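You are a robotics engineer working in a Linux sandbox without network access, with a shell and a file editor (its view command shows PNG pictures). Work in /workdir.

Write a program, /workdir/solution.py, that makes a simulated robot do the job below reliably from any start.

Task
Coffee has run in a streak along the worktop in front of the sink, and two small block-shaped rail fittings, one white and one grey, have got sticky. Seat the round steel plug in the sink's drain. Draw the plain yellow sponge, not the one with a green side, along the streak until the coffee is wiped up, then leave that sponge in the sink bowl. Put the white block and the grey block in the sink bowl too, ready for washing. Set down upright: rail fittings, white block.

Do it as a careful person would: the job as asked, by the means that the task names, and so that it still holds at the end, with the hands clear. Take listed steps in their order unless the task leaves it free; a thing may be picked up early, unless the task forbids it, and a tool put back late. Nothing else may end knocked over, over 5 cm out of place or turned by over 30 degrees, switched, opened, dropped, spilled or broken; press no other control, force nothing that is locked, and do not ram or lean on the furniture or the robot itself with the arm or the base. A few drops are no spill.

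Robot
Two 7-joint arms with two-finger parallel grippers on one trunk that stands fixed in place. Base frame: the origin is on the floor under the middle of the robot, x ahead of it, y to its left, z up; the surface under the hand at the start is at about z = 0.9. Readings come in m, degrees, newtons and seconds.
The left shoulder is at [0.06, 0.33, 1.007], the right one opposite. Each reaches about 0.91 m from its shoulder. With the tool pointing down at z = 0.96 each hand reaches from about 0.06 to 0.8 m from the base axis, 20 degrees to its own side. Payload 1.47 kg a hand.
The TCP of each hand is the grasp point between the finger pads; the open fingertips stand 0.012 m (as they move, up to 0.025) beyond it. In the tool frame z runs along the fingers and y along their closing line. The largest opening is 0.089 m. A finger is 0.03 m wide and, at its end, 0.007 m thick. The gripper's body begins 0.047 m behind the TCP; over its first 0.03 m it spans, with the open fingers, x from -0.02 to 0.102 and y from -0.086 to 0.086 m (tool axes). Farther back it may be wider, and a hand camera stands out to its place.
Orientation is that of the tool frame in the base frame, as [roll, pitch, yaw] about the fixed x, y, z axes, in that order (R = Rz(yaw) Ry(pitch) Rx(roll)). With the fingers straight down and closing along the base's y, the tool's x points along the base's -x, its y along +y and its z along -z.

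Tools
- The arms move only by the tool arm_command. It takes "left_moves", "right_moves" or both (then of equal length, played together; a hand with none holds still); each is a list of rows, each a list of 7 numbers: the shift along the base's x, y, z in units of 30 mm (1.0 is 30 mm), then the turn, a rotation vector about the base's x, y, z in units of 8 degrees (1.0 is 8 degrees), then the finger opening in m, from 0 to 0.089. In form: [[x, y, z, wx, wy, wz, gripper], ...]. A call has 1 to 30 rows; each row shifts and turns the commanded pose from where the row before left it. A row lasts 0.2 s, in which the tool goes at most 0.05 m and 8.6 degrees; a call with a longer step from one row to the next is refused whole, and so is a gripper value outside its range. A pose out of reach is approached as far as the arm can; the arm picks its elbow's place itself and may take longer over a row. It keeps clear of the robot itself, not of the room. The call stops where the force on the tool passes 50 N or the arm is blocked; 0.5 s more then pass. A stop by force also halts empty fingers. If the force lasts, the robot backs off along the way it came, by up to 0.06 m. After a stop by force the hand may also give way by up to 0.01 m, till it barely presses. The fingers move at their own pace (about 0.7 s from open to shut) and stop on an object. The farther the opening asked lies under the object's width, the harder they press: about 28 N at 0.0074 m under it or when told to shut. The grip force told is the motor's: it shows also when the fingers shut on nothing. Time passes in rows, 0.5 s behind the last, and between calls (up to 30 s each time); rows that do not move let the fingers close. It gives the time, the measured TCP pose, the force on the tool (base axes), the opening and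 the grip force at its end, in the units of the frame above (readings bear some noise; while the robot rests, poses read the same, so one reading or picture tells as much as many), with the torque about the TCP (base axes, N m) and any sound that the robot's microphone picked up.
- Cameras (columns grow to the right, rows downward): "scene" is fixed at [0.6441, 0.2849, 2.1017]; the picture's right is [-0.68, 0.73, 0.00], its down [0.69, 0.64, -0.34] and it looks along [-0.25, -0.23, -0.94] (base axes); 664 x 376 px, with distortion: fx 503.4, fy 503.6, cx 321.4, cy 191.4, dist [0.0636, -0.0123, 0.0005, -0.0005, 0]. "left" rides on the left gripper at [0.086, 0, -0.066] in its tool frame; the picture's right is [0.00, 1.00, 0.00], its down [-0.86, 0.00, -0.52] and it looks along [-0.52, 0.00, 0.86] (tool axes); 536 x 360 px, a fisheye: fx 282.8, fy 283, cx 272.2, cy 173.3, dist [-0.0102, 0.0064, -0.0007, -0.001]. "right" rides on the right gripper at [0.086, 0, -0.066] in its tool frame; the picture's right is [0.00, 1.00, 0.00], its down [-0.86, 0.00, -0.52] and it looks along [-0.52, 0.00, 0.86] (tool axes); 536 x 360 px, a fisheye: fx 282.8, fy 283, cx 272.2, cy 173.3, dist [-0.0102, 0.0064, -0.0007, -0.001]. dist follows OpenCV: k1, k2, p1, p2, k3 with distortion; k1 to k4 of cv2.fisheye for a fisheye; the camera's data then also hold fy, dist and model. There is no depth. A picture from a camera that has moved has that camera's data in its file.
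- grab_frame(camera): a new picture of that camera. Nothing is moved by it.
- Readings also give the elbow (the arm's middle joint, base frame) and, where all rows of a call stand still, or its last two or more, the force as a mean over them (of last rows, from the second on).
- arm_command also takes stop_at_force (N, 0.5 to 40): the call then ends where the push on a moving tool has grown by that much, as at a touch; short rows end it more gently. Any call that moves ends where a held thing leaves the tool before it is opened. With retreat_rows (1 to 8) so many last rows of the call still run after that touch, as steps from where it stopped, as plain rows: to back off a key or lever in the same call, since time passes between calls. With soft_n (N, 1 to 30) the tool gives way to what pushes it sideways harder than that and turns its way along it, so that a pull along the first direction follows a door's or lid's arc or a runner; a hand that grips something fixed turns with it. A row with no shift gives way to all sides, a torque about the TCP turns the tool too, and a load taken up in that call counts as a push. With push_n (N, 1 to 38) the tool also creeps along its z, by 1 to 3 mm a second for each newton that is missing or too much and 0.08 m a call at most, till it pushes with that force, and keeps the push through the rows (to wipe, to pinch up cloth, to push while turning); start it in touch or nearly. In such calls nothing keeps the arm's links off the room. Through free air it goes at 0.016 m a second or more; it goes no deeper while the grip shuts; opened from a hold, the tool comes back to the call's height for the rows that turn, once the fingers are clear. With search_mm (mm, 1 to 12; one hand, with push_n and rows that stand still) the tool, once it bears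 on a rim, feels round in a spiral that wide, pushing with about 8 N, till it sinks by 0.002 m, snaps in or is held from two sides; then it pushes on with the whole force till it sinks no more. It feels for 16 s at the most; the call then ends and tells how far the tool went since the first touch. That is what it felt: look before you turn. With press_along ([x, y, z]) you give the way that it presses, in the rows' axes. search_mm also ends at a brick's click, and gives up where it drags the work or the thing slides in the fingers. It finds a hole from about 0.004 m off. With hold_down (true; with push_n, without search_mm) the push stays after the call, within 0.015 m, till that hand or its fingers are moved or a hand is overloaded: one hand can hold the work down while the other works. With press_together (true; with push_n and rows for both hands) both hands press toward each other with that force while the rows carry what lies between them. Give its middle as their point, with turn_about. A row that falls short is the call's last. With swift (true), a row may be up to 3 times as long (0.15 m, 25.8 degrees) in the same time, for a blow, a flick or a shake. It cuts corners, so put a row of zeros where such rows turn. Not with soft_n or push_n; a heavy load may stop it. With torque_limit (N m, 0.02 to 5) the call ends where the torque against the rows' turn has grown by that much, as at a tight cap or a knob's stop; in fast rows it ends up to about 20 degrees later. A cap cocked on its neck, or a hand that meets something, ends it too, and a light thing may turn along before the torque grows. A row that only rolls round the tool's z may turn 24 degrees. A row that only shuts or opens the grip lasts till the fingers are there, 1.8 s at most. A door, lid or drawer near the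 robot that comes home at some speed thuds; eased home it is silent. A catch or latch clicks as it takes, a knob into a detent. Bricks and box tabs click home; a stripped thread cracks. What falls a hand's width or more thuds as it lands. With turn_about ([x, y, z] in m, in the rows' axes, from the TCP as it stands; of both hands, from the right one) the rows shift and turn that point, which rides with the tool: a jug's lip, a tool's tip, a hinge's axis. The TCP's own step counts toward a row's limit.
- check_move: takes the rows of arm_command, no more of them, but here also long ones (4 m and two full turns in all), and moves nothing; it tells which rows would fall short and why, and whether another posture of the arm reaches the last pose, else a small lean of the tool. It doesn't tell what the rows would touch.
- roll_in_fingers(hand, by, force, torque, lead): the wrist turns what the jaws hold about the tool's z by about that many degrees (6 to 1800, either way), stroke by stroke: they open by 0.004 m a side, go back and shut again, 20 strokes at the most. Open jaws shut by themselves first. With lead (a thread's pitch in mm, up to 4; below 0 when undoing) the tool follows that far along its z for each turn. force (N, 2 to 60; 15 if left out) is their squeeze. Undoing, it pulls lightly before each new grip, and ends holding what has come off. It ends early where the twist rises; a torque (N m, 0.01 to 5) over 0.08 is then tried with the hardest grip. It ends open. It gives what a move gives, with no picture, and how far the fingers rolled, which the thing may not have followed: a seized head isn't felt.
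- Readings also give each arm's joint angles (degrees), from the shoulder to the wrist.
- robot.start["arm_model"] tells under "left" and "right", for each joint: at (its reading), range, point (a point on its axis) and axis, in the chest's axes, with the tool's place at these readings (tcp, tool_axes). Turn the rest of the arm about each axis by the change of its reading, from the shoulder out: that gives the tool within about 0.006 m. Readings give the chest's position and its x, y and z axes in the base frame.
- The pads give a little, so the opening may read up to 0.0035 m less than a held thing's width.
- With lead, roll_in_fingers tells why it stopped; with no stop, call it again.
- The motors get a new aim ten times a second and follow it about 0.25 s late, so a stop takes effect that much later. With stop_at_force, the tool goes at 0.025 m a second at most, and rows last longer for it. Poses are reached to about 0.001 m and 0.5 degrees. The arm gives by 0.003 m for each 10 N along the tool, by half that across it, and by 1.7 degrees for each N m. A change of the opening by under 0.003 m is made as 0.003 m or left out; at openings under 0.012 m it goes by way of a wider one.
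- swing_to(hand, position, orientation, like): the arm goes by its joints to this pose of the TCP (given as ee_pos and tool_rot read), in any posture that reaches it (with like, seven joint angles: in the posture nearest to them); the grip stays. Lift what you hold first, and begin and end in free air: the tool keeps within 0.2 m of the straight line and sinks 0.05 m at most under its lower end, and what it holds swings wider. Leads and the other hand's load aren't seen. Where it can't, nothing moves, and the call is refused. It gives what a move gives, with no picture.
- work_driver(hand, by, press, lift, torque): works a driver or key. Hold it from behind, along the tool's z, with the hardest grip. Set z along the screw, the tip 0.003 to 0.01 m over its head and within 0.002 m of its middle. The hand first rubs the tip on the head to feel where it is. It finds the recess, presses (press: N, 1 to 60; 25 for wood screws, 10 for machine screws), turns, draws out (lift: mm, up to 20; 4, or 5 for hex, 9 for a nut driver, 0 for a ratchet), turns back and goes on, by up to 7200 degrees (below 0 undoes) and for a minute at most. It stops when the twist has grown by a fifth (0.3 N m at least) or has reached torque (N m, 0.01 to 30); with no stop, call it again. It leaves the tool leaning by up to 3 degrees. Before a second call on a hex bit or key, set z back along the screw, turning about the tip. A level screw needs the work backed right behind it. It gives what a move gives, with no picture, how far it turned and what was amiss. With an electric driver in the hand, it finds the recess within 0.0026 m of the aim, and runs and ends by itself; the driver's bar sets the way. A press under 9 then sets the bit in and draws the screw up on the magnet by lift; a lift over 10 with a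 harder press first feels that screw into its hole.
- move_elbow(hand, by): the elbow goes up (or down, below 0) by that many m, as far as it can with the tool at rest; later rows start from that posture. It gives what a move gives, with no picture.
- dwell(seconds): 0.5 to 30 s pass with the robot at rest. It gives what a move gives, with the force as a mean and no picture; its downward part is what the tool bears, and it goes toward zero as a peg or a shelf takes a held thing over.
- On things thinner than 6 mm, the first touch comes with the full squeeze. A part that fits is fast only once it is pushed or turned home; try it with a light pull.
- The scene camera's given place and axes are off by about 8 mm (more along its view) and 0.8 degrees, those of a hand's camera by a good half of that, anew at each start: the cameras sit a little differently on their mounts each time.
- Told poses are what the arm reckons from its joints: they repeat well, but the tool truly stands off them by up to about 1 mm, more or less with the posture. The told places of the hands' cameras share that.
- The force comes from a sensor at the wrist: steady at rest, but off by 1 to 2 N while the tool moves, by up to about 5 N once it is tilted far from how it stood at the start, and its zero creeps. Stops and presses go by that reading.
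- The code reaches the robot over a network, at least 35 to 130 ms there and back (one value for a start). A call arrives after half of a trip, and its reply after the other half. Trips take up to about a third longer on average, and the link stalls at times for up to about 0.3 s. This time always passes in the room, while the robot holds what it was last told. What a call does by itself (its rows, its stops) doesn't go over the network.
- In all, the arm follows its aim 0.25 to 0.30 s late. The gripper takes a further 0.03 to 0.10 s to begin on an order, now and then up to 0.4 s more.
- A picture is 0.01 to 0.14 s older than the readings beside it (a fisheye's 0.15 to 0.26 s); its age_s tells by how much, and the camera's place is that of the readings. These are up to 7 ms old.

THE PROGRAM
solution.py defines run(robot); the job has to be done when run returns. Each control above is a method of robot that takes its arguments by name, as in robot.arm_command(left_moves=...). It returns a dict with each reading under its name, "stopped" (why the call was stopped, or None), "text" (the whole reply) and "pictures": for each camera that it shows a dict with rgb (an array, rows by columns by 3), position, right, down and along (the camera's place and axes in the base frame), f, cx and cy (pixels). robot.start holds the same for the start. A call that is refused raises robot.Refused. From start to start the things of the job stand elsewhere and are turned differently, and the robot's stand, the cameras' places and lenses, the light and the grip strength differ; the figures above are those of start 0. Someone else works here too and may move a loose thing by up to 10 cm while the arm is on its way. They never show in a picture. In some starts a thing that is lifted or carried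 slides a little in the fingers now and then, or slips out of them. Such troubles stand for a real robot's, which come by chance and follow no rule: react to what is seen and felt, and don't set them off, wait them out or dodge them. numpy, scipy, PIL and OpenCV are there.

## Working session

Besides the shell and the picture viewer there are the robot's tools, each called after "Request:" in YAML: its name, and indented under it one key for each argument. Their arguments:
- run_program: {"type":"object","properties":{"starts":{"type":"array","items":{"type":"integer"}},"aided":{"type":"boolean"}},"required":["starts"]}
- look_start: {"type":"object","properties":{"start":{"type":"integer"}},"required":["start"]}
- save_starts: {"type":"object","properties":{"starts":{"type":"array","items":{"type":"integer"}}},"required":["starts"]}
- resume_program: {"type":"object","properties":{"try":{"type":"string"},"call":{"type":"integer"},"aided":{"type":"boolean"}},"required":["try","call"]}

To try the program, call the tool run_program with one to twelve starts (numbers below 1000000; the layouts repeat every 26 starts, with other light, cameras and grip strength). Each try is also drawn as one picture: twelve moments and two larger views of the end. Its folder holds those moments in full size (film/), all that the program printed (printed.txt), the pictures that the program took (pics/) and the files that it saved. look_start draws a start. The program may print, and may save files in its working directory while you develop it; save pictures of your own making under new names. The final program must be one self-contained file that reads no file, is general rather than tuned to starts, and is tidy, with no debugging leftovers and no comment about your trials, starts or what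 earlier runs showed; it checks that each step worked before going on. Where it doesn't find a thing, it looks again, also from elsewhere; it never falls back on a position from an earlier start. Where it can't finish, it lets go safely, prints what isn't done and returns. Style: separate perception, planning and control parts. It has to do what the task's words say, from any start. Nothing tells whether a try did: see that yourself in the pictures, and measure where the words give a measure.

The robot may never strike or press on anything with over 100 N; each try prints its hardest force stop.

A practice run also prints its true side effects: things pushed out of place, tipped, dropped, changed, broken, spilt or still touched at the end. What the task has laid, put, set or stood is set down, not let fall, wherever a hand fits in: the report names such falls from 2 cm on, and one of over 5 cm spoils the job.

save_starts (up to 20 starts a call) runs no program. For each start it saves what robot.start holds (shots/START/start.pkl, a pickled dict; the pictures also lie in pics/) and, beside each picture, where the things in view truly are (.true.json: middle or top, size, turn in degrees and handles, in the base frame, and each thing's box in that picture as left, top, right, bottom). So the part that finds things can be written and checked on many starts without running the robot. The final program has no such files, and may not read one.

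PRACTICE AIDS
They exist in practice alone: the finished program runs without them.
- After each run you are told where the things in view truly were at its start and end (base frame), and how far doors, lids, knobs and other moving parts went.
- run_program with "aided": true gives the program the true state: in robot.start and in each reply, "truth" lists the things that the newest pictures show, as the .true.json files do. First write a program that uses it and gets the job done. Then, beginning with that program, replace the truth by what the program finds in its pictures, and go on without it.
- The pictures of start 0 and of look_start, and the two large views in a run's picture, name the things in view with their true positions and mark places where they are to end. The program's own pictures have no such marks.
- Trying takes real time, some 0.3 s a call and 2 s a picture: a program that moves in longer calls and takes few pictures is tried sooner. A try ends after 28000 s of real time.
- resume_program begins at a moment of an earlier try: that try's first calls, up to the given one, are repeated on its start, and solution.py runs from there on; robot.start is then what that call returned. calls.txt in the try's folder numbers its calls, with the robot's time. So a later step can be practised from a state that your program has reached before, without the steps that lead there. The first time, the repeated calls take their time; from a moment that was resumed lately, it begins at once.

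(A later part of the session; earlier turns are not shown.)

Request:
run_program:
  starts: [262,263,264,265,266,267,268,269,270,271,272,273]

```text
start 262: the program ran to its end; ended at 316 s after 206 calls; force stops 0; side effects: none; picture: runs/020_start262/film.png
truly, at the start (base frame, m): sink plug middle [0.345, 0.228, 0.912], turned -90.0 degrees; sink drain top [0.485, -0.001, 0.754], turned -90.0 degrees; yellow sponge middle [0.44, -0.29, 0.916]; sink bowl top [0.485, -0.001, 0.754], turned -90.0 degrees; rail bracket middle [0.485, 0.242, 0.926], turned -155.0 degrees; rail end block middle [0.636, 0.241, 0.927], turned -93.0 degrees; lid middle [0.538, 0.344, 1.153], turned -76.0 degrees; ironing water bottle middle [0.538, 0.344, 1.031], turned -76.0 degrees; limescale spray trigger middle [0.495, 0.472, 1.129], turned to -0.0 degrees (shut 0.0, open 24.0); white edging strip middle [0.288, 0.317, 0.906], turned -75.0 degrees; nail brush middle [0.26, -0.29, 0.917], turned -75.0 degrees; white edging strip middle [0.335, 0.358, 0.906], turned -66.0 degrees; degreaser spray trigger middle [0.631, 0.327, 1.099], turned to -0.0 degrees (shut 0.0, open 24.0); limescale spray middle [0.5, 0.436, 1.036], turned -82.0 degrees; white edging strip middle [0.366, 0.421, 0.906], turned -66.0 degrees; degreaser spray middle [0.635, 0.358, 1.018], turned 82.0 degrees
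truly, at the end (base frame, m): sink plug middle [0.485, -0.001, 0.762], turned -90.0 degrees; sink drain top [0.485, -0.001, 0.754], turned -90.0 degrees; yellow sponge middle [0.403, -0.062, 0.77]; sink bowl top [0.485, -0.001, 0.754], turned -90.0 degrees; rail bracket middle [0.405, 0.058, 0.776], turned -125.0 degrees; rail end block middle [0.586, -0.001, 0.777], turned -152.0 degrees; lid middle [0.538, 0.344, 1.153], turned -76.0 degrees; sponge middle [0.3, -0.5, 0.916]; nail brush middle [0.26, -0.29, 0.917], turned -75.0 degrees; limescale spray middle [0.5, 0.436, 1.036], turned -82.0 degrees; white edging strip middle [0.335, 0.358, 0.906], turned -66.0 degrees; white edging strip middle [0.366, 0.421, 0.906], turned -66.0 degrees; ironing water bottle middle [0.538, 0.344, 1.031], turned -76.0 degrees; white edging strip middle [0.288, 0.317, 0.906], turned -75.0 degrees; tap aerator middle [0.31, -0.65, 0.908], turned -90.0 degrees; ultrasonic bath time button middle [0.402, -0.7, 0.946], slid to -0.0 (shut 0.0, open 0.003)
truly, parts that move: limescale spray trigger turns from 0 (shut) to 24 (open) degrees: -0 at the start, -0 to -0 on the way, -0 at the end; degreaser spray trigger turns from 0 (shut) to 24 (open) degrees: -0 at the start, -0 to -0 on the way, -0 at the end; sink tap lever turns from 0 (shut) to 60 (open) degrees: -0 at the start, -0 to -0 on the way, 0 at the end; white sink drawer slides from 0 (shut) to 330 (open) mm: 0 at the start, 0 to 0 on the way, 0 at the end; crank washer crank turns from 0 (shut) to 360 (open) degrees: 0 at the start, 0 to 0 on the way, 0 at the end; ultrasonic bath time button slides from 0 (shut) to 3 (open) mm: -0 at the start, -0 to -0 on the way, -0 at the end; ultrasonic bath lid turns from 0 (shut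) to 105 (open) degrees: -0 at the start, -0 to -0 on the way, -0 at the end

start 263: the program ran to its end; ended at 464 s after 303 calls; force stops 0; side effects: none; picture: runs/020_start263/film.png
truly, at the start (base frame, m): sink plug middle [0.336, 0.166, 0.912], turned -92.0 degrees; sink drain top [0.485, -0.051, 0.754], turned -90.0 degrees; yellow sponge middle [0.44, -0.34, 0.916]; sink bowl top [0.485, -0.051, 0.754], turned -90.0 degrees; rail bracket middle [0.427, 0.181, 0.926], turned -152.0 degrees; rail end block middle [0.623, 0.158, 0.927], turned 127.0 degrees; lid middle [0.538, 0.294, 1.153], turned -76.0 degrees; ironing water bottle middle [0.538, 0.294, 1.031], turned -76.0 degrees; white edging strip middle [0.288, 0.268, 0.906], turned -75.0 degrees; white edging strip middle [0.335, 0.309, 0.906], turned -66.0 degrees; limescale spray trigger middle [0.495, 0.422, 1.129], turned to -0.0 degrees (shut 0.0, open 24.0); limescale spray middle [0.5, 0.386, 1.036], turned -82.0 degrees; degreaser spray trigger middle [0.631, 0.277, 1.099], turned to -0.0 degrees (shut 0.0, open 24.0); white edging strip middle [0.366, 0.371, 0.906], turned -66.0 degrees; degreaser spray middle [0.635, 0.308, 1.018], turned 82.0 degrees; nail brush middle [0.26, -0.34, 0.917], turned -75.0 degrees
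truly, at the end (base frame, m): sink plug middle [0.485, -0.051, 0.762], turned -90.0 degrees; sink drain top [0.485, -0.051, 0.754], turned -90.0 degrees; yellow sponge middle [0.406, -0.112, 0.77]; sink bowl top [0.485, -0.051, 0.754], turned -90.0 degrees; rail bracket middle [0.407, 0.008, 0.776], turned -123.0 degrees; rail end block middle [0.588, -0.094, 0.777], turned 121.0 degrees; lid middle [0.538, 0.294, 1.153], turned -76.0 degrees; sponge middle [0.3, -0.55, 0.916]; nail brush middle [0.26, -0.34, 0.917], turned -75.0 degrees; limescale spray middle [0.5, 0.386, 1.036], turned -82.0 degrees; white edging strip middle [0.366, 0.371, 0.906], turned -66.0 degrees; white edging strip middle [0.335, 0.309, 0.906], turned -66.0 degrees; ironing water bottle middle [0.538, 0.294, 1.031], turned -76.0 degrees; white edging strip middle [0.288, 0.268, 0.906], turned -75.0 degrees; crank washer crank middle [0.64, -0.451, 1.057], turned to 0.0 degrees (shut 0.0, open 360.0); tap aerator middle [0.31, -0.7, 0.908], turned -90.0 degrees
truly, parts that move: limescale spray trigger turns from 0 (shut) to 24 (open) degrees: -0 at the start, -0 to -0 on the way, -0 at the end; degreaser spray trigger turns from 0 (shut) to 24 (open) degrees: -0 at the start, -0 to -0 on the way, -0 at the end; sink tap lever turns from 0 (shut) to 60 (open) degrees: -0 at the start, -0 to -0 on the way, -0 at the end; crank washer crank turns from 0 (shut) to 360 (open) degrees: 0 at the start, 0 to 0 on the way, 0 at the end; ultrasonic bath time button slides from 0 (shut) to 3 (open) mm: -0 at the start, -0 to -0 on the way, -0 at the end; white sink drawer slides from 0 (shut) to 330 (open) mm: 0 at the start, 0 to 0 on the way, 0 at the end

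start 264: the program ran to its end; ended at 322 s after 206 calls; force stops 0; side effects: none; picture: runs/020_start264/film.png
truly, at the start (base frame, m): sink plug middle [0.291, 0.162, 0.912], turned -92.0 degrees; sink drain top [0.485, -0.051, 0.754], turned -90.0 degrees; yellow sponge middle [0.44, -0.34, 0.916]; sink bowl top [0.485, -0.051, 0.754], turned -90.0 degrees; rail bracket middle [0.486, 0.189, 0.926], turned 113.0 degrees; rail end block middle [0.57, 0.166, 0.927], turned -128.0 degrees; lid middle [0.538, 0.294, 1.153], turned -76.0 degrees; ironing water bottle middle [0.538, 0.294, 1.031], turned -76.0 degrees; degreaser spray trigger middle [0.631, 0.277, 1.099], turned to -0.0 degrees (shut 0.0, open 24.0); white edging strip middle [0.288, 0.267, 0.906], turned -75.0 degrees; limescale spray trigger middle [0.495, 0.422, 1.129], turned to -0.0 degrees (shut 0.0, open 24.0); white edging strip middle [0.335, 0.308, 0.906], turned -66.0 degrees; limescale spray middle [0.5, 0.386, 1.036], turned -82.0 degrees; sink tap lever middle [0.668, 0.101, 0.992], turned to -0.0 degrees (shut 0.0, open 60.0); nail brush middle [0.26, -0.34, 0.917], turned -75.0 degrees; white edging strip middle [0.366, 0.371, 0.906], turned -66.0 degrees
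truly, at the end (base frame, m): sink plug middle [0.485, -0.051, 0.762], turned -92.0 degrees; sink drain top [0.485, -0.051, 0.754], turned -90.0 degrees; yellow sponge middle [0.404, -0.11, 0.77]; sink bowl top [0.485, -0.051, 0.754], turned -90.0 degrees; rail bracket middle [0.565, -0.011, 0.776], turned 113.0 degrees; rail end block middle [0.564, -0.11, 0.777], turned -129.0 degrees; lid middle [0.538, 0.294, 1.153], turned -76.0 degrees; sponge middle [0.3, -0.55, 0.916]; nail brush middle [0.26, -0.34, 0.917], turned -75.0 degrees; limescale spray middle [0.5, 0.386, 1.036], turned -82.0 degrees; white edging strip middle [0.366, 0.371, 0.906], turned -66.0 degrees; white edging strip middle [0.335, 0.308, 0.906], turned -66.0 degrees; ironing water bottle middle [0.538, 0.294, 1.031], turned -76.0 degrees; white edging strip middle [0.288, 0.267, 0.906], turned -75.0 degrees; crank washer crank middle [0.64, -0.451, 1.057], turned to 0.0 degrees (shut 0.0, open 360.0); tap aerator middle [0.31, -0.7, 0.908], turned -90.0 degrees
truly, parts that move: degreaser spray trigger turns from 0 (shut) to 24 (open) degrees: -0 at the start, -0 to -0 on the way, -0 at the end; limescale spray trigger turns from 0 (shut) to 24 (open) degrees: -0 at the start, -0 to -0 on the way, -0 at the end; sink tap lever turns from 0 (shut) to 60 (open) degrees: -0 at the start, -0 to -0 on the way, -0 at the end; crank washer crank turns from 0 (shut) to 360 (open) degrees: 0 at the start, 0 to 0 on the way, 0 at the end; ultrasonic bath time button slides from 0 (shut) to 3 (open) mm: -0 at the start, -0 to -0 on the way, -0 at the end; white sink drawer slides from 0 (shut) to 330 (open) mm: 0 at the start, 0 to 0 on the way, 0 at the end

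start 265: the program ran to its end; ended at 511 s after 348 calls; force stops 0; side effects: none; picture: runs/020_start265/film.png
truly, at the start (base frame, m): sink plug middle [0.345, 0.178, 0.912], turned -90.0 degrees; sink drain top [0.485, -0.051, 0.754], turned -90.0 degrees; yellow sponge middle [0.44, -0.34, 0.916]; sink bowl top [0.485, -0.051, 0.754], turned -90.0 degrees; rail bracket middle [0.45, 0.262, 0.926], turned -138.0 degrees; rail end block middle [0.641, 0.166, 0.927], turned 151.0 degrees; lid middle [0.538, 0.294, 1.153], turned -76.0 degrees; ironing water bottle middle [0.538, 0.294, 1.031], turned -76.0 degrees; limescale spray trigger middle [0.495, 0.422, 1.129], turned to -0.0 degrees (shut 0.0, open 24.0); white edging strip middle [0.288, 0.267, 0.906], turned -75.0 degrees; degreaser spray trigger middle [0.631, 0.277, 1.099], turned to -0.0 degrees (shut 0.0, open 24.0); white edging strip middle [0.335, 0.308, 0.906], turned -66.0 degrees; limescale spray middle [0.5, 0.386, 1.036], turned -82.0 degrees; white edging strip middle [0.365, 0.371, 0.906], turned -67.0 degrees; nail brush middle [0.26, -0.34, 0.917], turned -75.0 degrees; degreaser spray middle [0.635, 0.308, 1.018], turned 82.0 degrees
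truly, at the end (base frame, m): sink plug middle [0.487, -0.051, 0.762], turned -90.0 degrees; sink drain top [0.485, -0.051, 0.754], turned -90.0 degrees; yellow sponge middle [0.405, -0.114, 0.77]; sink bowl top [0.485, -0.051, 0.754], turned -90.0 degrees; rail bracket middle [0.585, -0.052, 0.776], turned 178.0 degrees; rail end block middle [0.641, 0.166, 0.927], turned 151.0 degrees; sponge middle [0.3, -0.55, 0.916]; nail brush middle [0.26, -0.34, 0.917], turned -75.0 degrees; lid middle [0.538, 0.294, 1.153], turned -76.0 degrees; white edging strip middle [0.288, 0.267, 0.906], turned -75.0 degrees; white edging strip middle [0.335, 0.308, 0.906], turned -66.0 degrees; limescale spray trigger middle [0.495, 0.422, 1.129], turned to -0.0 degrees (shut 0.0, open 24.0); ironing water bottle middle [0.538, 0.294, 1.031], turned -76.0 degrees; crank washer crank middle [0.64, -0.451, 1.057], turned to 0.0 degrees (shut 0.0, open 360.0); tap aerator middle [0.31, -0.7, 0.908], turned -90.0 degrees; white edging strip middle [0.365, 0.371, 0.906], turned -67.0 degrees
truly, parts that move: limescale spray trigger turns from 0 (shut) to 24 (open) degrees: -0 at the start, -0 to -0 on the way, -0 at the end; degreaser spray trigger turns from 0 (shut) to 24 (open) degrees: -0 at the start, -0 to -0 on the way, -0 at the end; sink tap lever turns from 0 (shut) to 60 (open) degrees: -0 at the start, -0 to -0 on the way, -0 at the end; crank washer crank turns from 0 (shut) to 360 (open) degrees: 0 at the start, 0 to 0 on the way, 0 at the end; ultrasonic bath time button slides from 0 (shut) to 3 (open) mm: -0 at the start, -0 to -0 on the way, -0 at the end; white sink drawer slides from 0 (shut) to 330 (open) mm: 0 at the start, 0 to 0 on the way, 0 at the end; ultrasonic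 bath lid turns from 0 (shut) to 105 (open) degrees: -0 at the start, -0 to -0 on the way, -0 at the end
Setback in standing the white block in the bowl: not in its place in the bowl: yellow sponge
Setback in leaving the sponge in the bowl: the left arm has no free way
Setback in leaving the sponge in the bowl: the left arm has no free way
Setback in leaving the sponge in the bowl: the left arm has no free way
Setback in leaving the sponge in the bowl: the left arm has no free way
Setback in leaving the sponge in the bowl: the left arm has no free way
Setback in leaving the sponge in the bowl: the left arm has no free way
Setback in leaving the sponge in the bowl: the left arm has no free way
Setback in leaving the sponge in the bowl: the left arm has no free way
Setback in leaving the sponge in the bowl: the left arm has no free way
Stopped: the left arm has no free way
The left hand is not clear: the left arm has no free way
Not done: leaving the sponge in the bowl
Not done: standing the grey block in the bowl

start 266: the program ran to its end; ended at 404 s after 235 calls; force stops 0; side effects: none; picture: runs/020_start266/film.png
truly, at the start (base frame, m): sink plug middle [0.396, 0.162, 0.912], turned -13.0 degrees; sink drain top [0.485, -0.051, 0.754], turned -90.0 degrees; yellow sponge middle [0.44, -0.34, 0.916]; sink bowl top [0.485, -0.051, 0.754], turned -90.0 degrees; rail bracket middle [0.487, 0.198, 0.926], turned -139.0 degrees; rail end block middle [0.628, 0.178, 0.927], turned 126.0 degrees; lid middle [0.538, 0.294, 1.153], turned -76.0 degrees; nail brush middle [0.26, -0.34, 0.917], turned -75.0 degrees; limescale spray trigger middle [0.495, 0.422, 1.129], turned to -0.0 degrees (shut 0.0, open 24.0); ironing water bottle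 middle [0.538, 0.294, 1.031], turned -76.0 degrees; degreaser spray trigger middle [0.631, 0.277, 1.099], turned to -0.0 degrees (shut 0.0, open 24.0); white edging strip middle [0.288, 0.267, 0.906], turned -75.0 degrees; limescale spray middle [0.5, 0.386, 1.036], turned -82.0 degrees; white edging strip middle [0.335, 0.308, 0.906], turned -66.0 degrees; white edging strip middle [0.366, 0.371, 0.906], turned -66.0 degrees; sink tap lever middle [0.668, 0.101, 0.992], turned to -0.0 degrees (shut 0.0, open 60.0)
truly, at the end (base frame, m): sink plug middle [0.486, -0.051, 0.762], turned -15.0 degrees; sink drain top [0.485, -0.051, 0.754], turned -90.0 degrees; yellow sponge middle [0.405, -0.113, 0.77]; sink bowl top [0.485, -0.051, 0.754], turned -90.0 degrees; rail bracket middle [0.586, -0.051, 0.776], turned 178.0 degrees; rail end block middle [0.405, 0.008, 0.777], turned -63.0 degrees; lid middle [0.538, 0.294, 1.153], turned -76.0 degrees; sponge middle [0.3, -0.55, 0.916]; nail brush middle [0.26, -0.34, 0.917], turned -75.0 degrees; limescale spray middle [0.5, 0.386, 1.036], turned -82.0 degrees; white edging strip middle [0.366, 0.371, 0.906], turned -66.0 degrees; white edging strip middle [0.335, 0.308, 0.906], turned -66.0 degrees; ironing water bottle middle [0.538, 0.294, 1.031], turned -76.0 degrees; white edging strip middle [0.288, 0.267, 0.906], turned -75.0 degrees; crank washer crank middle [0.64, -0.451, 1.057], turned to 0.0 degrees (shut 0.0, open 360.0); tap aerator middle [0.31, -0.7, 0.908], turned -90.0 degrees
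truly, parts that move: limescale spray trigger turns from 0 (shut) to 24 (open) degrees: -0 at the start, -0 to -0 on the way, -0 at the end; degreaser spray trigger turns from 0 (shut) to 24 (open) degrees: -0 at the start, -0 to -0 on the way, -0 at the end; sink tap lever turns from 0 (shut) to 60 (open) degrees: -0 at the start, -0 to -0 on the way, -0 at the end; crank washer crank turns from 0 (shut) to 360 (open) degrees: 0 at the start, 0 to 0 on the way, 0 at the end; ultrasonic bath time button slides from 0 (shut) to 3 (open) mm: -0 at the start, -0 to -0 on the way, -0 at the end; white sink drawer slides from 0 (shut) to 330 (open) mm: 0 at the start, 0 to 0 on the way, 0 at the end; ultrasonic bath lid turns from 0 (shut) to 105 (open) degrees: -0 at the start, -0 to -0 on the way, -0 at the end

start 267: the program ran to its end; ended at 323 s after 206 calls; force stops 0; side effects: none; picture: runs/020_start267/film.png
truly, at the start (base frame, m): sink plug middle [0.345, 0.178, 0.912], turned -90.0 degrees; sink drain top [0.485, -0.051, 0.754], turned -90.0 degrees; yellow sponge middle [0.44, -0.34, 0.916]; sink bowl top [0.485, -0.051, 0.754], turned -90.0 degrees; rail bracket middle [0.453, 0.185, 0.926], turned -175.0 degrees; rail end block middle [0.633, 0.182, 0.927], turned 147.0 degrees; lid middle [0.538, 0.294, 1.153], turned -76.0 degrees; ironing water bottle middle [0.538, 0.294, 1.031], turned -76.0 degrees; limescale spray trigger middle [0.495, 0.422, 1.129], turned to -0.0 degrees (shut 0.0, open 24.0); white edging strip middle [0.288, 0.268, 0.906], turned -75.0 degrees; white edging strip middle [0.335, 0.309, 0.906], turned -66.0 degrees; degreaser spray trigger middle [0.631, 0.277, 1.099], turned to -0.0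 degrees (shut 0.0, open 24.0); limescale spray middle [0.5, 0.386, 1.036], turned -82.0 degrees; white edging strip middle [0.366, 0.371, 0.906], turned -66.0 degrees; degreaser spray middle [0.635, 0.308, 1.018], turned 82.0 degrees; sink tap lever middle [0.668, 0.101, 0.992], turned to -0.0 degrees (shut 0.0, open 60.0)
truly, at the end (base frame, m): sink plug middle [0.485, -0.052, 0.762], turned -90.0 degrees; sink drain top [0.485, -0.051, 0.754], turned -90.0 degrees; yellow sponge middle [0.405, -0.111, 0.77]; sink bowl top [0.485, -0.051, 0.754], turned -90.0 degrees; rail bracket middle [0.403, 0.007, 0.776], turned -116.0 degrees; rail end block middle [0.587, -0.048, 0.777], turned 100.0 degrees; lid middle [0.538, 0.294, 1.153], turned -76.0 degrees; sponge middle [0.3, -0.55, 0.916]; nail brush middle [0.26, -0.34, 0.917], turned -75.0 degrees; limescale spray middle [0.5, 0.386, 1.036], turned -82.0 degrees; white edging strip middle [0.366, 0.371, 0.906], turned -66.0 degrees; white edging strip middle [0.335, 0.309, 0.906], turned -66.0 degrees; ironing water bottle middle [0.538, 0.294, 1.031], turned -76.0 degrees; white edging strip middle [0.288, 0.268, 0.906], turned -75.0 degrees; crank washer crank middle [0.64, -0.451, 1.057], turned to 0.0 degrees (shut 0.0, open 360.0); tap aerator middle [0.31, -0.7, 0.908], turned -90.0 degrees
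truly, parts that move: limescale spray trigger turns from 0 (shut) to 24 (open) degrees: -0 at the start, -0 to -0 on the way, -0 at the end; degreaser spray trigger turns from 0 (shut) to 24 (open) degrees: -0 at the start, -0 to -0 on the way, -0 at the end; sink tap lever turns from 0 (shut) to 60 (open) degrees: -0 at the start, -0 to -0 on the way, -0 at the end; crank washer crank turns from 0 (shut) to 360 (open) degrees: 0 at the start, 0 to 0 on the way, 0 at the end; ultrasonic bath time button slides from 0 (shut) to 3 (open) mm: -0 at the start, -0 to -0 on the way, -0 at the end; white sink drawer slides from 0 (shut) to 330 (open) mm: 0 at the start, 0 to 0 on the way, 0 at the end; ultrasonic bath lid turns from 0 (shut) to 105 (open) degrees: -0 at the start, -0 to -0 on the way, -0 at the end

start 268: the program ran to its end; ended at 323 s after 207 calls; force stops 0; side effects: none; picture: runs/020_start268/film.png
truly, at the start (base frame, m): sink plug middle [0.317, 0.163, 0.912], turned -12.0 degrees; sink drain top [0.485, -0.051, 0.754], turned -90.0 degrees; yellow sponge middle [0.44, -0.34, 0.916]; sink bowl top [0.485, -0.051, 0.754], turned -90.0 degrees; rail bracket middle [0.423, 0.338, 0.926], turned -99.0 degrees; rail end block middle [0.588, 0.203, 0.927], turned -37.0 degrees; lid middle [0.538, 0.294, 1.153], turned -76.0 degrees; limescale spray trigger middle [0.495, 0.422, 1.129], turned to -0.0 degrees (shut 0.0, open 24.0); ironing water bottle middle [0.538, 0.294, 1.031], turned -76.0 degrees; white edging strip middle [0.288, 0.267, 0.906], turned -75.0 degrees; white edging strip middle [0.335, 0.308, 0.906], turned -66.0 degrees; limescale spray middle [0.5, 0.386, 1.036], turned -82.0 degrees; degreaser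 spray trigger middle [0.631, 0.277, 1.099], turned to -0.0 degrees (shut 0.0, open 24.0); white edging strip middle [0.366, 0.371, 0.906], turned -66.0 degrees; nail brush middle [0.26, -0.34, 0.917], turned -75.0 degrees; degreaser spray middle [0.635, 0.308, 1.018], turned 82.0 degrees
truly, at the end (base frame, m): sink plug middle [0.486, -0.05, 0.762], turned -12.0 degrees; sink drain top [0.485, -0.051, 0.754], turned -90.0 degrees; yellow sponge middle [0.404, -0.11, 0.77]; sink bowl top [0.485, -0.051, 0.754], turned -90.0 degrees; rail bracket middle [0.545, 0.03, 0.776], turned -40.0 degrees; rail end block middle [0.582, -0.071, 0.777], turned -91.0 degrees; lid middle [0.538, 0.294, 1.153], turned -76.0 degrees; sponge middle [0.3, -0.55, 0.916]; nail brush middle [0.26, -0.34, 0.917], turned -75.0 degrees; limescale spray middle [0.5, 0.386, 1.036], turned -82.0 degrees; white edging strip middle [0.366, 0.371, 0.906], turned -66.0 degrees; white edging strip middle [0.335, 0.308, 0.906], turned -66.0 degrees; ironing water bottle middle [0.538, 0.294, 1.031], turned -76.0 degrees; white edging strip middle [0.288, 0.267, 0.906], turned -75.0 degrees; crank washer crank middle [0.64, -0.451, 1.057], turned to 0.0 degrees (shut 0.0, open 360.0); tap aerator middle [0.31, -0.7, 0.908], turned -90.0 degrees
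truly, parts that move: limescale spray trigger turns from 0 (shut) to 24 (open) degrees: -0 at the start, -0 to -0 on the way, -0 at the end; degreaser spray trigger turns from 0 (shut) to 24 (open) degrees: -0 at the start, -0 to -0 on the way, -0 at the end; sink tap lever turns from 0 (shut) to 60 (open) degrees: -0 at the start, -0 to -0 on the way, -0 at the end; crank washer crank turns from 0 (shut) to 360 (open) degrees: 0 at the start, 0 to 0 on the way, 0 at the end; ultrasonic bath time button slides from 0 (shut) to 3 (open) mm: -0 at the start, -0 to -0 on the way, -0 at the end; white sink drawer slides from 0 (shut) to 330 (open) mm: 0 at the start, 0 to 0 on the way, 0 at the end

start 269: the program ran to its end; ended at 314 s after 206 calls; force stops 0; side effects: none; picture: runs/020_start269/film.png
truly, at the start (base frame, m): sink plug middle [0.315, 0.12, 0.912], turned -95.0 degrees; sink drain top [0.485, -0.101, 0.754], turned -90.0 degrees; yellow sponge middle [0.44, -0.39, 0.916]; sink bowl top [0.485, -0.101, 0.754], turned -90.0 degrees; rail bracket middle [0.435, 0.246, 0.926], turned -103.0 degrees; rail end block middle [0.469, 0.114, 0.927], turned -16.0 degrees; lid middle [0.538, 0.244, 1.153], turned -76.0 degrees; ironing water bottle middle [0.538, 0.244, 1.031], turned -76.0 degrees; degreaser spray trigger middle [0.631, 0.227, 1.099], turned to -0.0 degrees (shut 0.0, open 24.0); limescale spray trigger middle [0.495, 0.372, 1.129], turned to -0.0 degrees (shut 0.0, open 24.0); white edging strip middle [0.288, 0.217, 0.906], turned -75.0 degrees; limescale spray middle [0.5, 0.336, 1.036], turned -82.0 degrees; white edging strip middle [0.335, 0.258, 0.906], turned -66.0 degrees; sink tap lever middle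 [0.668, 0.051, 0.992], turned to -0.0 degrees (shut 0.0, open 60.0); degreaser spray middle [0.635, 0.258, 1.018], turned 82.0 degrees; white edging strip middle [0.365, 0.321, 0.906], turned -66.0 degrees
truly, at the end (base frame, m): sink plug middle [0.486, -0.101, 0.762], turned -97.0 degrees; sink drain top [0.485, -0.101, 0.754], turned -90.0 degrees; yellow sponge middle [0.406, -0.162, 0.77]; sink bowl top [0.485, -0.101, 0.754], turned -90.0 degrees; rail bracket middle [0.587, -0.102, 0.776], turned -88.0 degrees; rail end block middle [0.405, -0.04, 0.777], turned 60.0 degrees; nail brush middle [0.26, -0.39, 0.917], turned -75.0 degrees; lid middle [0.538, 0.244, 1.153], turned -76.0 degrees; sponge middle [0.3, -0.6, 0.916]; limescale spray middle [0.5, 0.336, 1.036], turned -82.0 degrees; white edging strip middle [0.365, 0.321, 0.906], turned -66.0 degrees; white edging strip middle [0.335, 0.258, 0.906], turned -66.0 degrees; ironing water bottle middle [0.538, 0.244, 1.031], turned -76.0 degrees; crank washer crank middle [0.64, -0.501, 1.057], turned to 0.0 degrees (shut 0.0, open 360.0); white edging strip middle [0.288, 0.217, 0.906], turned -75.0 degrees; scouring cream bottle middle [0.585, 0.417, 0.981], turned -90.0 degrees
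truly, parts that move: degreaser spray trigger turns from 0 (shut) to 24 (open) degrees: -0 at the start, -0 to -0 on the way, -0 at the end; limescale spray trigger turns from 0 (shut) to 24 (open) degrees: -0 at the start, -0 to -0 on the way, -0 at the end; sink tap lever turns from 0 (shut) to 60 (open) degrees: -0 at the start, -0 to -0 on the way, -0 at the end; crank washer crank turns from 0 (shut) to 360 (open) degrees: 0 at the start, 0 to 0 on the way, 0 at the end; white sink drawer slides from 0 (shut) to 330 (open) mm: 0 at the start, 0 to 0 on the way, 0 at the end; ultrasonic bath time button slides from 0 (shut) to 3 (open) mm: -0 at the start, -0 to -0 on the way, -0 at the end

start 270: the program ran to its end; ended at 360 s after 231 calls; force stops 0; side effects: none; picture: runs/020_start270/film.png
truly, at the start (base frame, m): sink plug middle [0.285, 0.214, 0.912], turned 89.0 degrees; sink drain top [0.485, -0.001, 0.754], turned -90.0 degrees; yellow sponge middle [0.44, -0.29, 0.916]; sink bowl top [0.485, -0.001, 0.754], turned -90.0 degrees; rail bracket middle [0.449, 0.326, 0.926], turned -136.0 degrees; rail end block middle [0.531, 0.255, 0.927], turned -11.0 degrees; lid middle [0.538, 0.344, 1.153], turned -76.0 degrees; white edging strip middle [0.288, 0.318, 0.906], turned -75.0 degrees; ironing water bottle middle [0.538, 0.344, 1.031], turned -76.0 degrees; white edging strip middle [0.335, 0.359, 0.906], turned -66.0 degrees; limescale spray trigger middle [0.495, 0.472, 1.129], turned to -0.0 degrees (shut 0.0, open 24.0); nail brush middle [0.26, -0.29, 0.917], turned -75.0 degrees; degreaser spray trigger middle [0.631, 0.327, 1.099], turned to -0.0 degrees (shut 0.0, open 24.0); limescale spray middle [0.5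, 0.436, 1.036], turned -82.0 degrees; white edging strip middle [0.366, 0.421, 0.906], turned -66.0 degrees; sink tap lever middle [0.668, 0.151, 0.992], turned to -0.0 degrees (shut 0.0, open 60.0)
truly, at the end (base frame, m): sink plug middle [0.485, -0.002, 0.762], turned 89.0 degrees; sink drain top [0.485, -0.001, 0.754], turned -90.0 degrees; yellow sponge middle [0.403, -0.062, 0.77]; sink bowl top [0.485, -0.001, 0.754], turned -90.0 degrees; rail bracket middle [0.585, -0.021, 0.776], turned 179.0 degrees; rail end block middle [0.547, 0.079, 0.777], turned -27.0 degrees; lid middle [0.538, 0.344, 1.153], turned -76.0 degrees; sponge middle [0.3, -0.5, 0.916]; limescale spray middle [0.5, 0.436, 1.036], turned -82.0 degrees; nail brush middle [0.26, -0.29, 0.917], turned -75.0 degrees; white edging strip middle [0.335, 0.359, 0.906], turned -66.0 degrees; white edging strip middle [0.366, 0.421, 0.906], turned -66.0 degrees; ironing water bottle middle [0.538, 0.344, 1.031], turned -76.0 degrees; white edging strip middle [0.288, 0.318, 0.906], turned -75.0 degrees; tap aerator middle [0.31, -0.65, 0.908], turned -90.0 degrees; ultrasonic bath time button middle [0.402, -0.7, 0.946], slid to -0.0 (shut 0.0, open 0.003)
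truly, parts that move: limescale spray trigger turns from 0 (shut) to 24 (open) degrees: -0 at the start, -0 to -0 on the way, -0 at the end; degreaser spray trigger turns from 0 (shut) to 24 (open) degrees: -0 at the start, -0 to -0 on the way, -0 at the end; sink tap lever turns from 0 (shut) to 60 (open) degrees: -0 at the start, -0 to -0 on the way, -0 at the end; crank washer crank turns from 0 (shut) to 360 (open) degrees: 0 at the start, 0 to 0 on the way, 0 at the end; ultrasonic bath time button slides from 0 (shut) to 3 (open) mm: -0 at the start, -0 to -0 on the way, -0 at the end; ultrasonic bath lid turns from 0 (shut) to 105 (open) degrees: -0 at the start, -0 to -0 on the way, -0 at the end; white sink drawer slides from 0 (shut) to 330 (open) mm: 0 at the start, 0 to 0 on the way, 0 at the end
Setback in standing the grey block in the bowl: the fingers got no proper hold of the grey block

start 271: the program ran to its end; ended at 336 s after 208 calls; force stops 0; side effects: none; picture: runs/020_start271/film.png
truly, at the start (base frame, m): sink plug middle [0.345, 0.228, 0.912], turned -90.0 degrees; sink drain top [0.485, -0.001, 0.754], turned -90.0 degrees; yellow sponge middle [0.44, -0.29, 0.916]; sink bowl top [0.485, -0.001, 0.754], turned -90.0 degrees; rail bracket middle [0.449, 0.316, 0.926], turned -80.0 degrees; rail end block middle [0.657, 0.26, 0.927], turned -2.0 degrees; lid middle [0.538, 0.344, 1.153], turned -76.0 degrees; nail brush middle [0.26, -0.29, 0.917], turned -75.0 degrees; ironing water bottle middle [0.538, 0.344, 1.031], turned -76.0 degrees; degreaser spray trigger middle [0.631, 0.327, 1.099], turned to -0.0 degrees (shut 0.0, open 24.0); limescale spray trigger middle [0.495, 0.472, 1.129], turned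 to -0.0 degrees (shut 0.0, open 24.0); white edging strip middle [0.288, 0.317, 0.906], turned -75.0 degrees; white edging strip middle [0.335, 0.358, 0.906], turned -66.0 degrees; limescale spray middle [0.5, 0.436, 1.036], turned -82.0 degrees; sink tap lever middle [0.668, 0.151, 0.992], turned to -0.0 degrees (shut 0.0, open 60.0); white edging strip middle [0.366, 0.421, 0.906], turned -66.0 degrees
truly, at the end (base frame, m): sink plug middle [0.486, -0.001, 0.762], turned -96.0 degrees; sink drain top [0.485, -0.001, 0.754], turned -90.0 degrees; yellow sponge middle [0.405, -0.064, 0.77]; sink bowl top [0.485, -0.001, 0.754], turned -90.0 degrees; rail bracket middle [0.585, -0.041, 0.776], turned -79.0 degrees; rail end block middle [0.403, 0.059, 0.777], turned -147.0 degrees; lid middle [0.538, 0.344, 1.153], turned -76.0 degrees; sponge middle [0.3, -0.5, 0.916]; nail brush middle [0.26, -0.29, 0.917], turned -75.0 degrees; limescale spray middle [0.5, 0.436, 1.036], turned -82.0 degrees; white edging strip middle [0.335, 0.358, 0.906], turned -66.0 degrees; white edging strip middle [0.366, 0.421, 0.906], turned -66.0 degrees; ironing water bottle middle [0.538, 0.344, 1.031], turned -76.0 degrees; white edging strip middle [0.288, 0.317, 0.906], turned -75.0 degrees; tap aerator middle [0.31, -0.65, 0.908], turned -90.0 degrees; ultrasonic bath time button middle [0.402, -0.7, 0.946], slid to -0.0 (shut 0.0, open 0.003)
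truly, parts that move: degreaser spray trigger turns from 0 (shut) to 24 (open) degrees: -0 at the start, -0 to -0 on the way, -0 at the end; limescale spray trigger turns from 0 (shut) to 24 (open) degrees: -0 at the start, -0 to -0 on the way, -0 at the end; sink tap lever turns from 0 (shut) to 60 (open) degrees: -0 at the start, -0 to -0 on the way, -0 at the end; crank washer crank turns from 0 (shut) to 360 (open) degrees: 0 at the start, 0 to 0 on the way, 0 at the end; ultrasonic bath time button slides from 0 (shut) to 3 (open) mm: -0 at the start, -0 to -0 on the way, -0 at the end; ultrasonic bath lid turns from 0 (shut) to 105 (open) degrees: -0 at the start, -0 to -0 on the way, -0 at the end; white sink drawer slides from 0 (shut) to 330 (open) mm: 0 at the start, 0 to 0 on the way, 0 at the end

start 272: the program ran to its end; ended at 336 s after 207 calls; force stops 0; side effects: none; picture: runs/020_start272/film.png
truly, at the start (base frame, m): sink plug middle [0.345, 0.178, 0.912], turned -90.0 degrees; sink drain top [0.485, -0.051, 0.754], turned -90.0 degrees; yellow sponge middle [0.44, -0.34, 0.916]; sink bowl top [0.485, -0.051, 0.754], turned -90.0 degrees; rail bracket middle [0.469, 0.192, 0.926], turned 3.0 degrees; rail end block middle [0.628, 0.186, 0.927], turned -7.0 degrees; lid middle [0.538, 0.294, 1.153], turned -76.0 degrees; ironing water bottle middle [0.538, 0.294, 1.031], turned -76.0 degrees; limescale spray trigger middle [0.495, 0.422, 1.129], turned to -0.0 degrees (shut 0.0, open 24.0); degreaser spray trigger middle [0.631, 0.277, 1.099], turned to -0.0 degrees (shut 0.0, open 24.0); white edging strip middle [0.288, 0.267, 0.906], turned -75.0 degrees; white edging strip middle [0.335, 0.308, 0.906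], turned -66.0 degrees; limescale spray middle [0.5, 0.386, 1.036], turned -82.0 degrees; nail brush middle [0.26, -0.34, 0.917], turned -75.0 degrees; white edging strip middle [0.366, 0.371, 0.906], turned -66.0 degrees; sink tap lever middle [0.668, 0.101, 0.992], turned to -0.0 degrees (shut 0.0, open 60.0)
truly, at the end (base frame, m): sink plug middle [0.485, -0.051, 0.762], turned -90.0 degrees; sink drain top [0.485, -0.051, 0.754], turned -90.0 degrees; yellow sponge middle [0.403, -0.109, 0.77]; sink bowl top [0.485, -0.051, 0.754], turned -90.0 degrees; rail bracket middle [0.403, 0.009, 0.776], turned 47.0 degrees; rail end block middle [0.565, 0.009, 0.777], turned -47.0 degrees; lid middle [0.538, 0.294, 1.153], turned -76.0 degrees; sponge middle [0.3, -0.55, 0.916]; nail brush middle [0.26, -0.34, 0.917], turned -75.0 degrees; limescale spray middle [0.5, 0.386, 1.036], turned -82.0 degrees; white edging strip middle [0.366, 0.371, 0.906], turned -66.0 degrees; white edging strip middle [0.335, 0.308, 0.906], turned -66.0 degrees; ironing water bottle middle [0.538, 0.294, 1.031], turned -76.0 degrees; white edging strip middle [0.288, 0.267, 0.906], turned -75.0 degrees; crank washer crank middle [0.64, -0.451, 1.057], turned to 0.0 degrees (shut 0.0, open 360.0); tap aerator middle [0.31, -0.7, 0.908], turned -90.0 degrees
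truly, parts that move: limescale spray trigger turns from 0 (shut) to 24 (open) degrees: -0 at the start, -0 to -0 on the way, -0 at the end; degreaser spray trigger turns from 0 (shut) to 24 (open) degrees: -0 at the start, -0 to -0 on the way, -0 at the end; sink tap lever turns from 0 (shut) to 60 (open) degrees: -0 at the start, -0 to -0 on the way, -0 at the end; crank washer crank turns from 0 (shut) to 360 (open) degrees: 0 at the start, 0 to 0 on the way, 0 at the end; ultrasonic bath time button slides from 0 (shut) to 3 (open) mm: -0 at the start, -0 to -0 on the way, -0 at the end; white sink drawer slides from 0 (shut) to 330 (open) mm: 0 at the start, 0 to 0 on the way, 0 at the end

start 273: the program ran to its end; ended at 354 s after 209 calls; force stops 0; side effects: none; picture: runs/020_start273/film.png
truly, at the start (base frame, m): sink plug middle [0.306, 0.159, 0.912], turned -13.0 degrees; sink drain top [0.485, -0.051, 0.754], turned -90.0 degrees; yellow sponge middle [0.44, -0.34, 0.916]; sink bowl top [0.485, -0.051, 0.754], turned -90.0 degrees; rail bracket middle [0.46, 0.205, 0.926], turned -90.0 degrees; rail end block middle [0.586, 0.201, 0.927], turned -69.0 degrees; lid middle [0.538, 0.294, 1.153], turned -76.0 degrees; ironing water bottle middle [0.538, 0.294, 1.031], turned -76.0 degrees; white edging strip middle [0.288, 0.267, 0.906], turned -75.0 degrees; white edging strip middle [0.335, 0.308, 0.906], turned -66.0 degrees; limescale spray trigger middle [0.495, 0.422, 1.129], turned to -0.0 degrees (shut 0.0, open 24.0); degreaser spray trigger middle [0.631, 0.277, 1.099], turned to -0.0 degrees (shut 0.0, open 24.0); limescale spray middle [0.5, 0.386, 1.036], turned -82.0 degrees; white edging strip middle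 [0.365, 0.371, 0.906], turned -67.0 degrees; degreaser spray middle [0.635, 0.308, 1.018], turned 82.0 degrees; sink tap lever middle [0.668, 0.101, 0.992], turned to -0.0 degrees (shut 0.0, open 60.0)
truly, at the end (base frame, m): sink plug middle [0.485, -0.05, 0.762], turned -13.0 degrees; sink drain top [0.485, -0.051, 0.754], turned -90.0 degrees; yellow sponge middle [0.404, -0.11, 0.77]; sink bowl top [0.485, -0.051, 0.754], turned -90.0 degrees; rail bracket middle [0.565, 0.008, 0.776], turned -44.0 degrees; rail end block middle [0.587, -0.093, 0.777], turned -142.0 degrees; lid middle [0.538, 0.294, 1.153], turned -76.0 degrees; sponge middle [0.3, -0.55, 0.916]; nail brush middle [0.26, -0.34, 0.917], turned -75.0 degrees; limescale spray middle [0.5, 0.386, 1.036], turned -82.0 degrees; white edging strip middle [0.365, 0.371, 0.906], turned -67.0 degrees; white edging strip middle [0.335, 0.308, 0.906], turned -66.0 degrees; ironing water bottle middle [0.538, 0.294, 1.031], turned -76.0 degrees; white edging strip middle [0.288, 0.267, 0.906], turned -75.0 degrees; crank washer crank middle [0.64, -0.451, 1.057], turned to 0.0 degrees (shut 0.0, open 360.0); tap aerator middle [0.31, -0.7, 0.908], turned -90.0 degrees
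truly, parts that move: limescale spray trigger turns from 0 (shut) to 24 (open) degrees: -0 at the start, -0 to -0 on the way, -0 at the end; degreaser spray trigger turns from 0 (shut) to 24 (open) degrees: -0 at the start, -0 to -0 on the way, -0 at the end; sink tap lever turns from 0 (shut) to 60 (open) degrees: -0 at the start, -0 to -0 on the way, -0 at the end; crank washer crank turns from 0 (shut) to 360 (open) degrees: 0 at the start, 0 to 0 on the way, 0 at the end; ultrasonic bath time button slides from 0 (shut) to 3 (open) mm: -0 at the start, -0 to -0 on the way, -0 at the end; white sink drawer slides from 0 (shut) to 330 (open) mm: 0 at the start, 0 to 0 on the way, 0 at the end
```

```bash
cd /workdir/runs; ls 020_start265/pics | grep png | tr '\n' ' '; echo; cat 020_start265/pics/$(ls 020_start265/pics | grep json | tail -1); echo; sed -n 145,348p 020_start265/calls.txt | awk '{printf "%s:%s:%s ", $1,$2,substr($4,1,1)}'; echo; echo;  ls 020_start263/pics | grep png | tr '\n' ' '
```

```text
000_left.png 000_right.png 000_scene.png 005_right.png 009_right.png 012_right.png 016_right.png 019_right.png 024_left.png 028_left.png 031_left.png 035_left.png 038_left.png 042_left.png 045_left.png 049_left.png 052_left.png 056_left.png 060_left.png 065_right.png 069_right.png 072_right.png 076_right.png 079_right.png 084_left.png 088_left.png 091_left.png 095_left.png 098_left.png 102_left.png 105_left.png 109_left.png 112_left.png 116_left.png 119_left.png 124_right.png 128_right.png 131_right.png 134_right.png 138_right.png 142_left.png 146_left.png 149_left.png 152_left.png 156_left.png 159_left.png 162_left.png 166_left.png 169_left.png 172_left.png 177_left.png 188_left.png 193_left.png 196_left.png 199_left.png 204_right.png 208_right.png 222_right.png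 231_right.png 240_right.png 247_right.png 251_right.png 254_right.png 257_right.png 262_left.png 265_left.png 268_left.png 271_left.png 274_left.png 279_left.png 290_left.png 294_left.png 297_left.png 300_left.png 303_left.png 306_left.png 310_left.png 313_left.png 316_left.png 319_left.png 323_right.png 327_right.png 330_right.png 334_left.png 337_left.png 340_left.png 344_left.png 347_left.png 350_left.png 353_left.png 357_right.png 360_right.png 364_right.png 368_left.png 371_left.png 374_left.png 377_left.png 380_left.png 384_left.png 387_left.png 390_left.png 
{"position": [0.18, 0.1191, 1.2534], "right": [-0.4182, 0.9084, -0.0019], "down": [0.7351, 0.3397, 0.5867], "along": [0.5335, 0.2439, -0.8099], "f": 282.8, "cx": 272.2, "cy": 173.3, "fy": 283.0, "dist": [-0.0102, 0.0064, -0.0007, -0.001], "model": "fisheye", "age_s": 0.166}
145:191.3:a 146:192.3:d 147:192.4:g 148:211.9:a 149:214.2:a 150:215.3:d 151:215.3:g 152:219.0:a 153:220.2:a 154:221.2:a 155:223.4:a 156:227.3:a 157:230.3:a 158:231.3:a 159:233.6:a 160:234.6:d 161:234.7:g 162:236.6:a 163:237.8:a 164:238.9:d 165:238.9:g 166:240.5:a 167:241.5:d 168:241.6:g 169:243.5:a 170:244.6:d 171:244.6:g 172:249.4:a 173:252.1:a 174:253.2:d 175:253.3:g 176:255.4:a 177:257.4:a 178:258.5:d 179:258.6:g 180:261.9:a 181:263.1:a 182:263.9:a 183:265.9:a 184:268.8:a 185:270.2:a 186:273.2:a 187:276.0:a 188:277.6:a 189:281.1:a 190:282.2:d 191:282.2:g 192:285.7:a 193:287.1:a 194:290.3:a 195:293.1:a 196:294.8:a 197:298.3:a 198:299.4:d 199:299.5:g 200:303.0:a 201:304.4:a 202:307.5:a 203:310.3:a 204:311.9:a 205:315.4:a 206:316.5:d 207:316.5:g 208:320.6:a 209:323.7:a 210:324.9:a 211:327.0:a 212:328.0:d 213:328.1:g 214:330.2:a 215:331.2:a 216:332.3:d 217:332.4:g 218:334.0:a 219:335.0:d 220:335.1:g 221:337.2:a 222:338.3:d 223:338.4:g 224:342.3:a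 225:345.4:a 226:346.4:d 227:346.5:g 228:348.1:a 229:349.2:d 230:349.3:g 231:351.6:a 232:352.6:d 233:352.7:g 234:354.8:a 235:355.9:d 236:356.0:g 237:357.9:a 238:359.0:d 239:359.0:g 240:363.2:a 241:365.4:a 242:366.4:d 243:366.5:g 244:369.8:a 245:371.0:a 246:371.8:a 247:373.8:a 248:379.0:a 249:382.1:a 250:383.9:a 251:385.9:a 252:387.0:d 253:387.0:g 254:388.9:a 255:390.2:a 256:391.2:d 257:391.3:g 258:392.8:a 259:393.9:d 260:393.9:g 261:396.0:a 262:397.1:d 263:397.1:g 264:400.2:a 265:401.2:d 266:401.3:g 267:402.8:a 268:403.9:d 269:403.9:g 270:406.0:a 271:407.1:d 272:407.2:g 273:410.9:a 274:411.9:d 275:412.0:g 276:413.5:a 277:414.6:d 278:414.6:g 279:416.8:a 280:417.8:d 281:417.9:g 282:423.3:a 283:425.4:a 284:426.4:d 285:426.5:g 286:429.0:a 287:430.1:d 288:430.1:g 289:433.2:a 290:434.3:d 291:434.4:g 292:438.0:a 293:441.6:a 294:442.6:d 295:442.7:g 296:446.3:a 297:447.3:d 298:447.4:g 299:450.4:a 300:451.4:d 301:451.5:g 302:453.0:a 303:454.1:d 304:454.1:g 305:455.8:a 306:456.9:d 307:456.9:g 308:459.1:a 309:460.1:d 310:460.2:g 311:462.1:a 312:463.2:d 313:463.2:g 314:467.1:a 315:470.2:a 316:471.3:d 317:471.3:g 318:473.0:a 319:474.1:d 320:474.2:g 321:476.5:a 322:477.5:d 323:477.6:g 324:481.6:a 325:485.4:a 326:486.5:d 327:486.5:g 328:491.0:a 329:492.0:d 330:492.1:g 331:494.2:a 332:495.3:d 333:495.4:g 334:498.4:a 335:499.4:d 336:499.5:g 337:501.1:a 338:502.2:d 339:502.3:g 340:503.8:a 341:504.8:d 342:504.9:g 343:507.0:a 344:508.1:d 345:508.1:g 346:510.1:a 347:511.1:d 348:511.2:g 

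000_left.png 000_right.png 000_scene.png 005_right.png 009_right.png 012_right.png 016_right.png 019_right.png 024_left.png 028_left.png 031_left.png 035_left.png 038_left.png 042_left.png 045_left.png 049_left.png 052_left.png 056_left.png 060_left.png 065_right.png 069_right.png 072_right.png 076_right.png 079_right.png 084_left.png 088_left.png 091_left.png 095_left.png 098_left.png 102_left.png 105_left.png 109_left.png 112_left.png 116_left.png 119_left.png 124_right.png 128_right.png 131_right.png 134_right.png 138_right.png 142_left.png 146_left.png 149_left.png 152_left.png 156_left.png 159_left.png 163_left.png 166_left.png 169_left.png 173_left.png 178_left.png 190_left.png 194_left.png 197_left.png 200_left.png 205_right.png 209_right.png 223_right.png 232_right.png 241_right.png 248_right.png 252_right.png 255_right.png 258_right.png 263_left.png 266_left.png 269_left.png 272_left.png 275_left.png 280_left.png 290_left.png 295_left.png 298_left.png 301_left.png 304_left.png 307_left.png 310_left.png 314_left.png 317_left.png 321_left.png 332_left.png 337_left.png 340_left.png 343_left.png 
```

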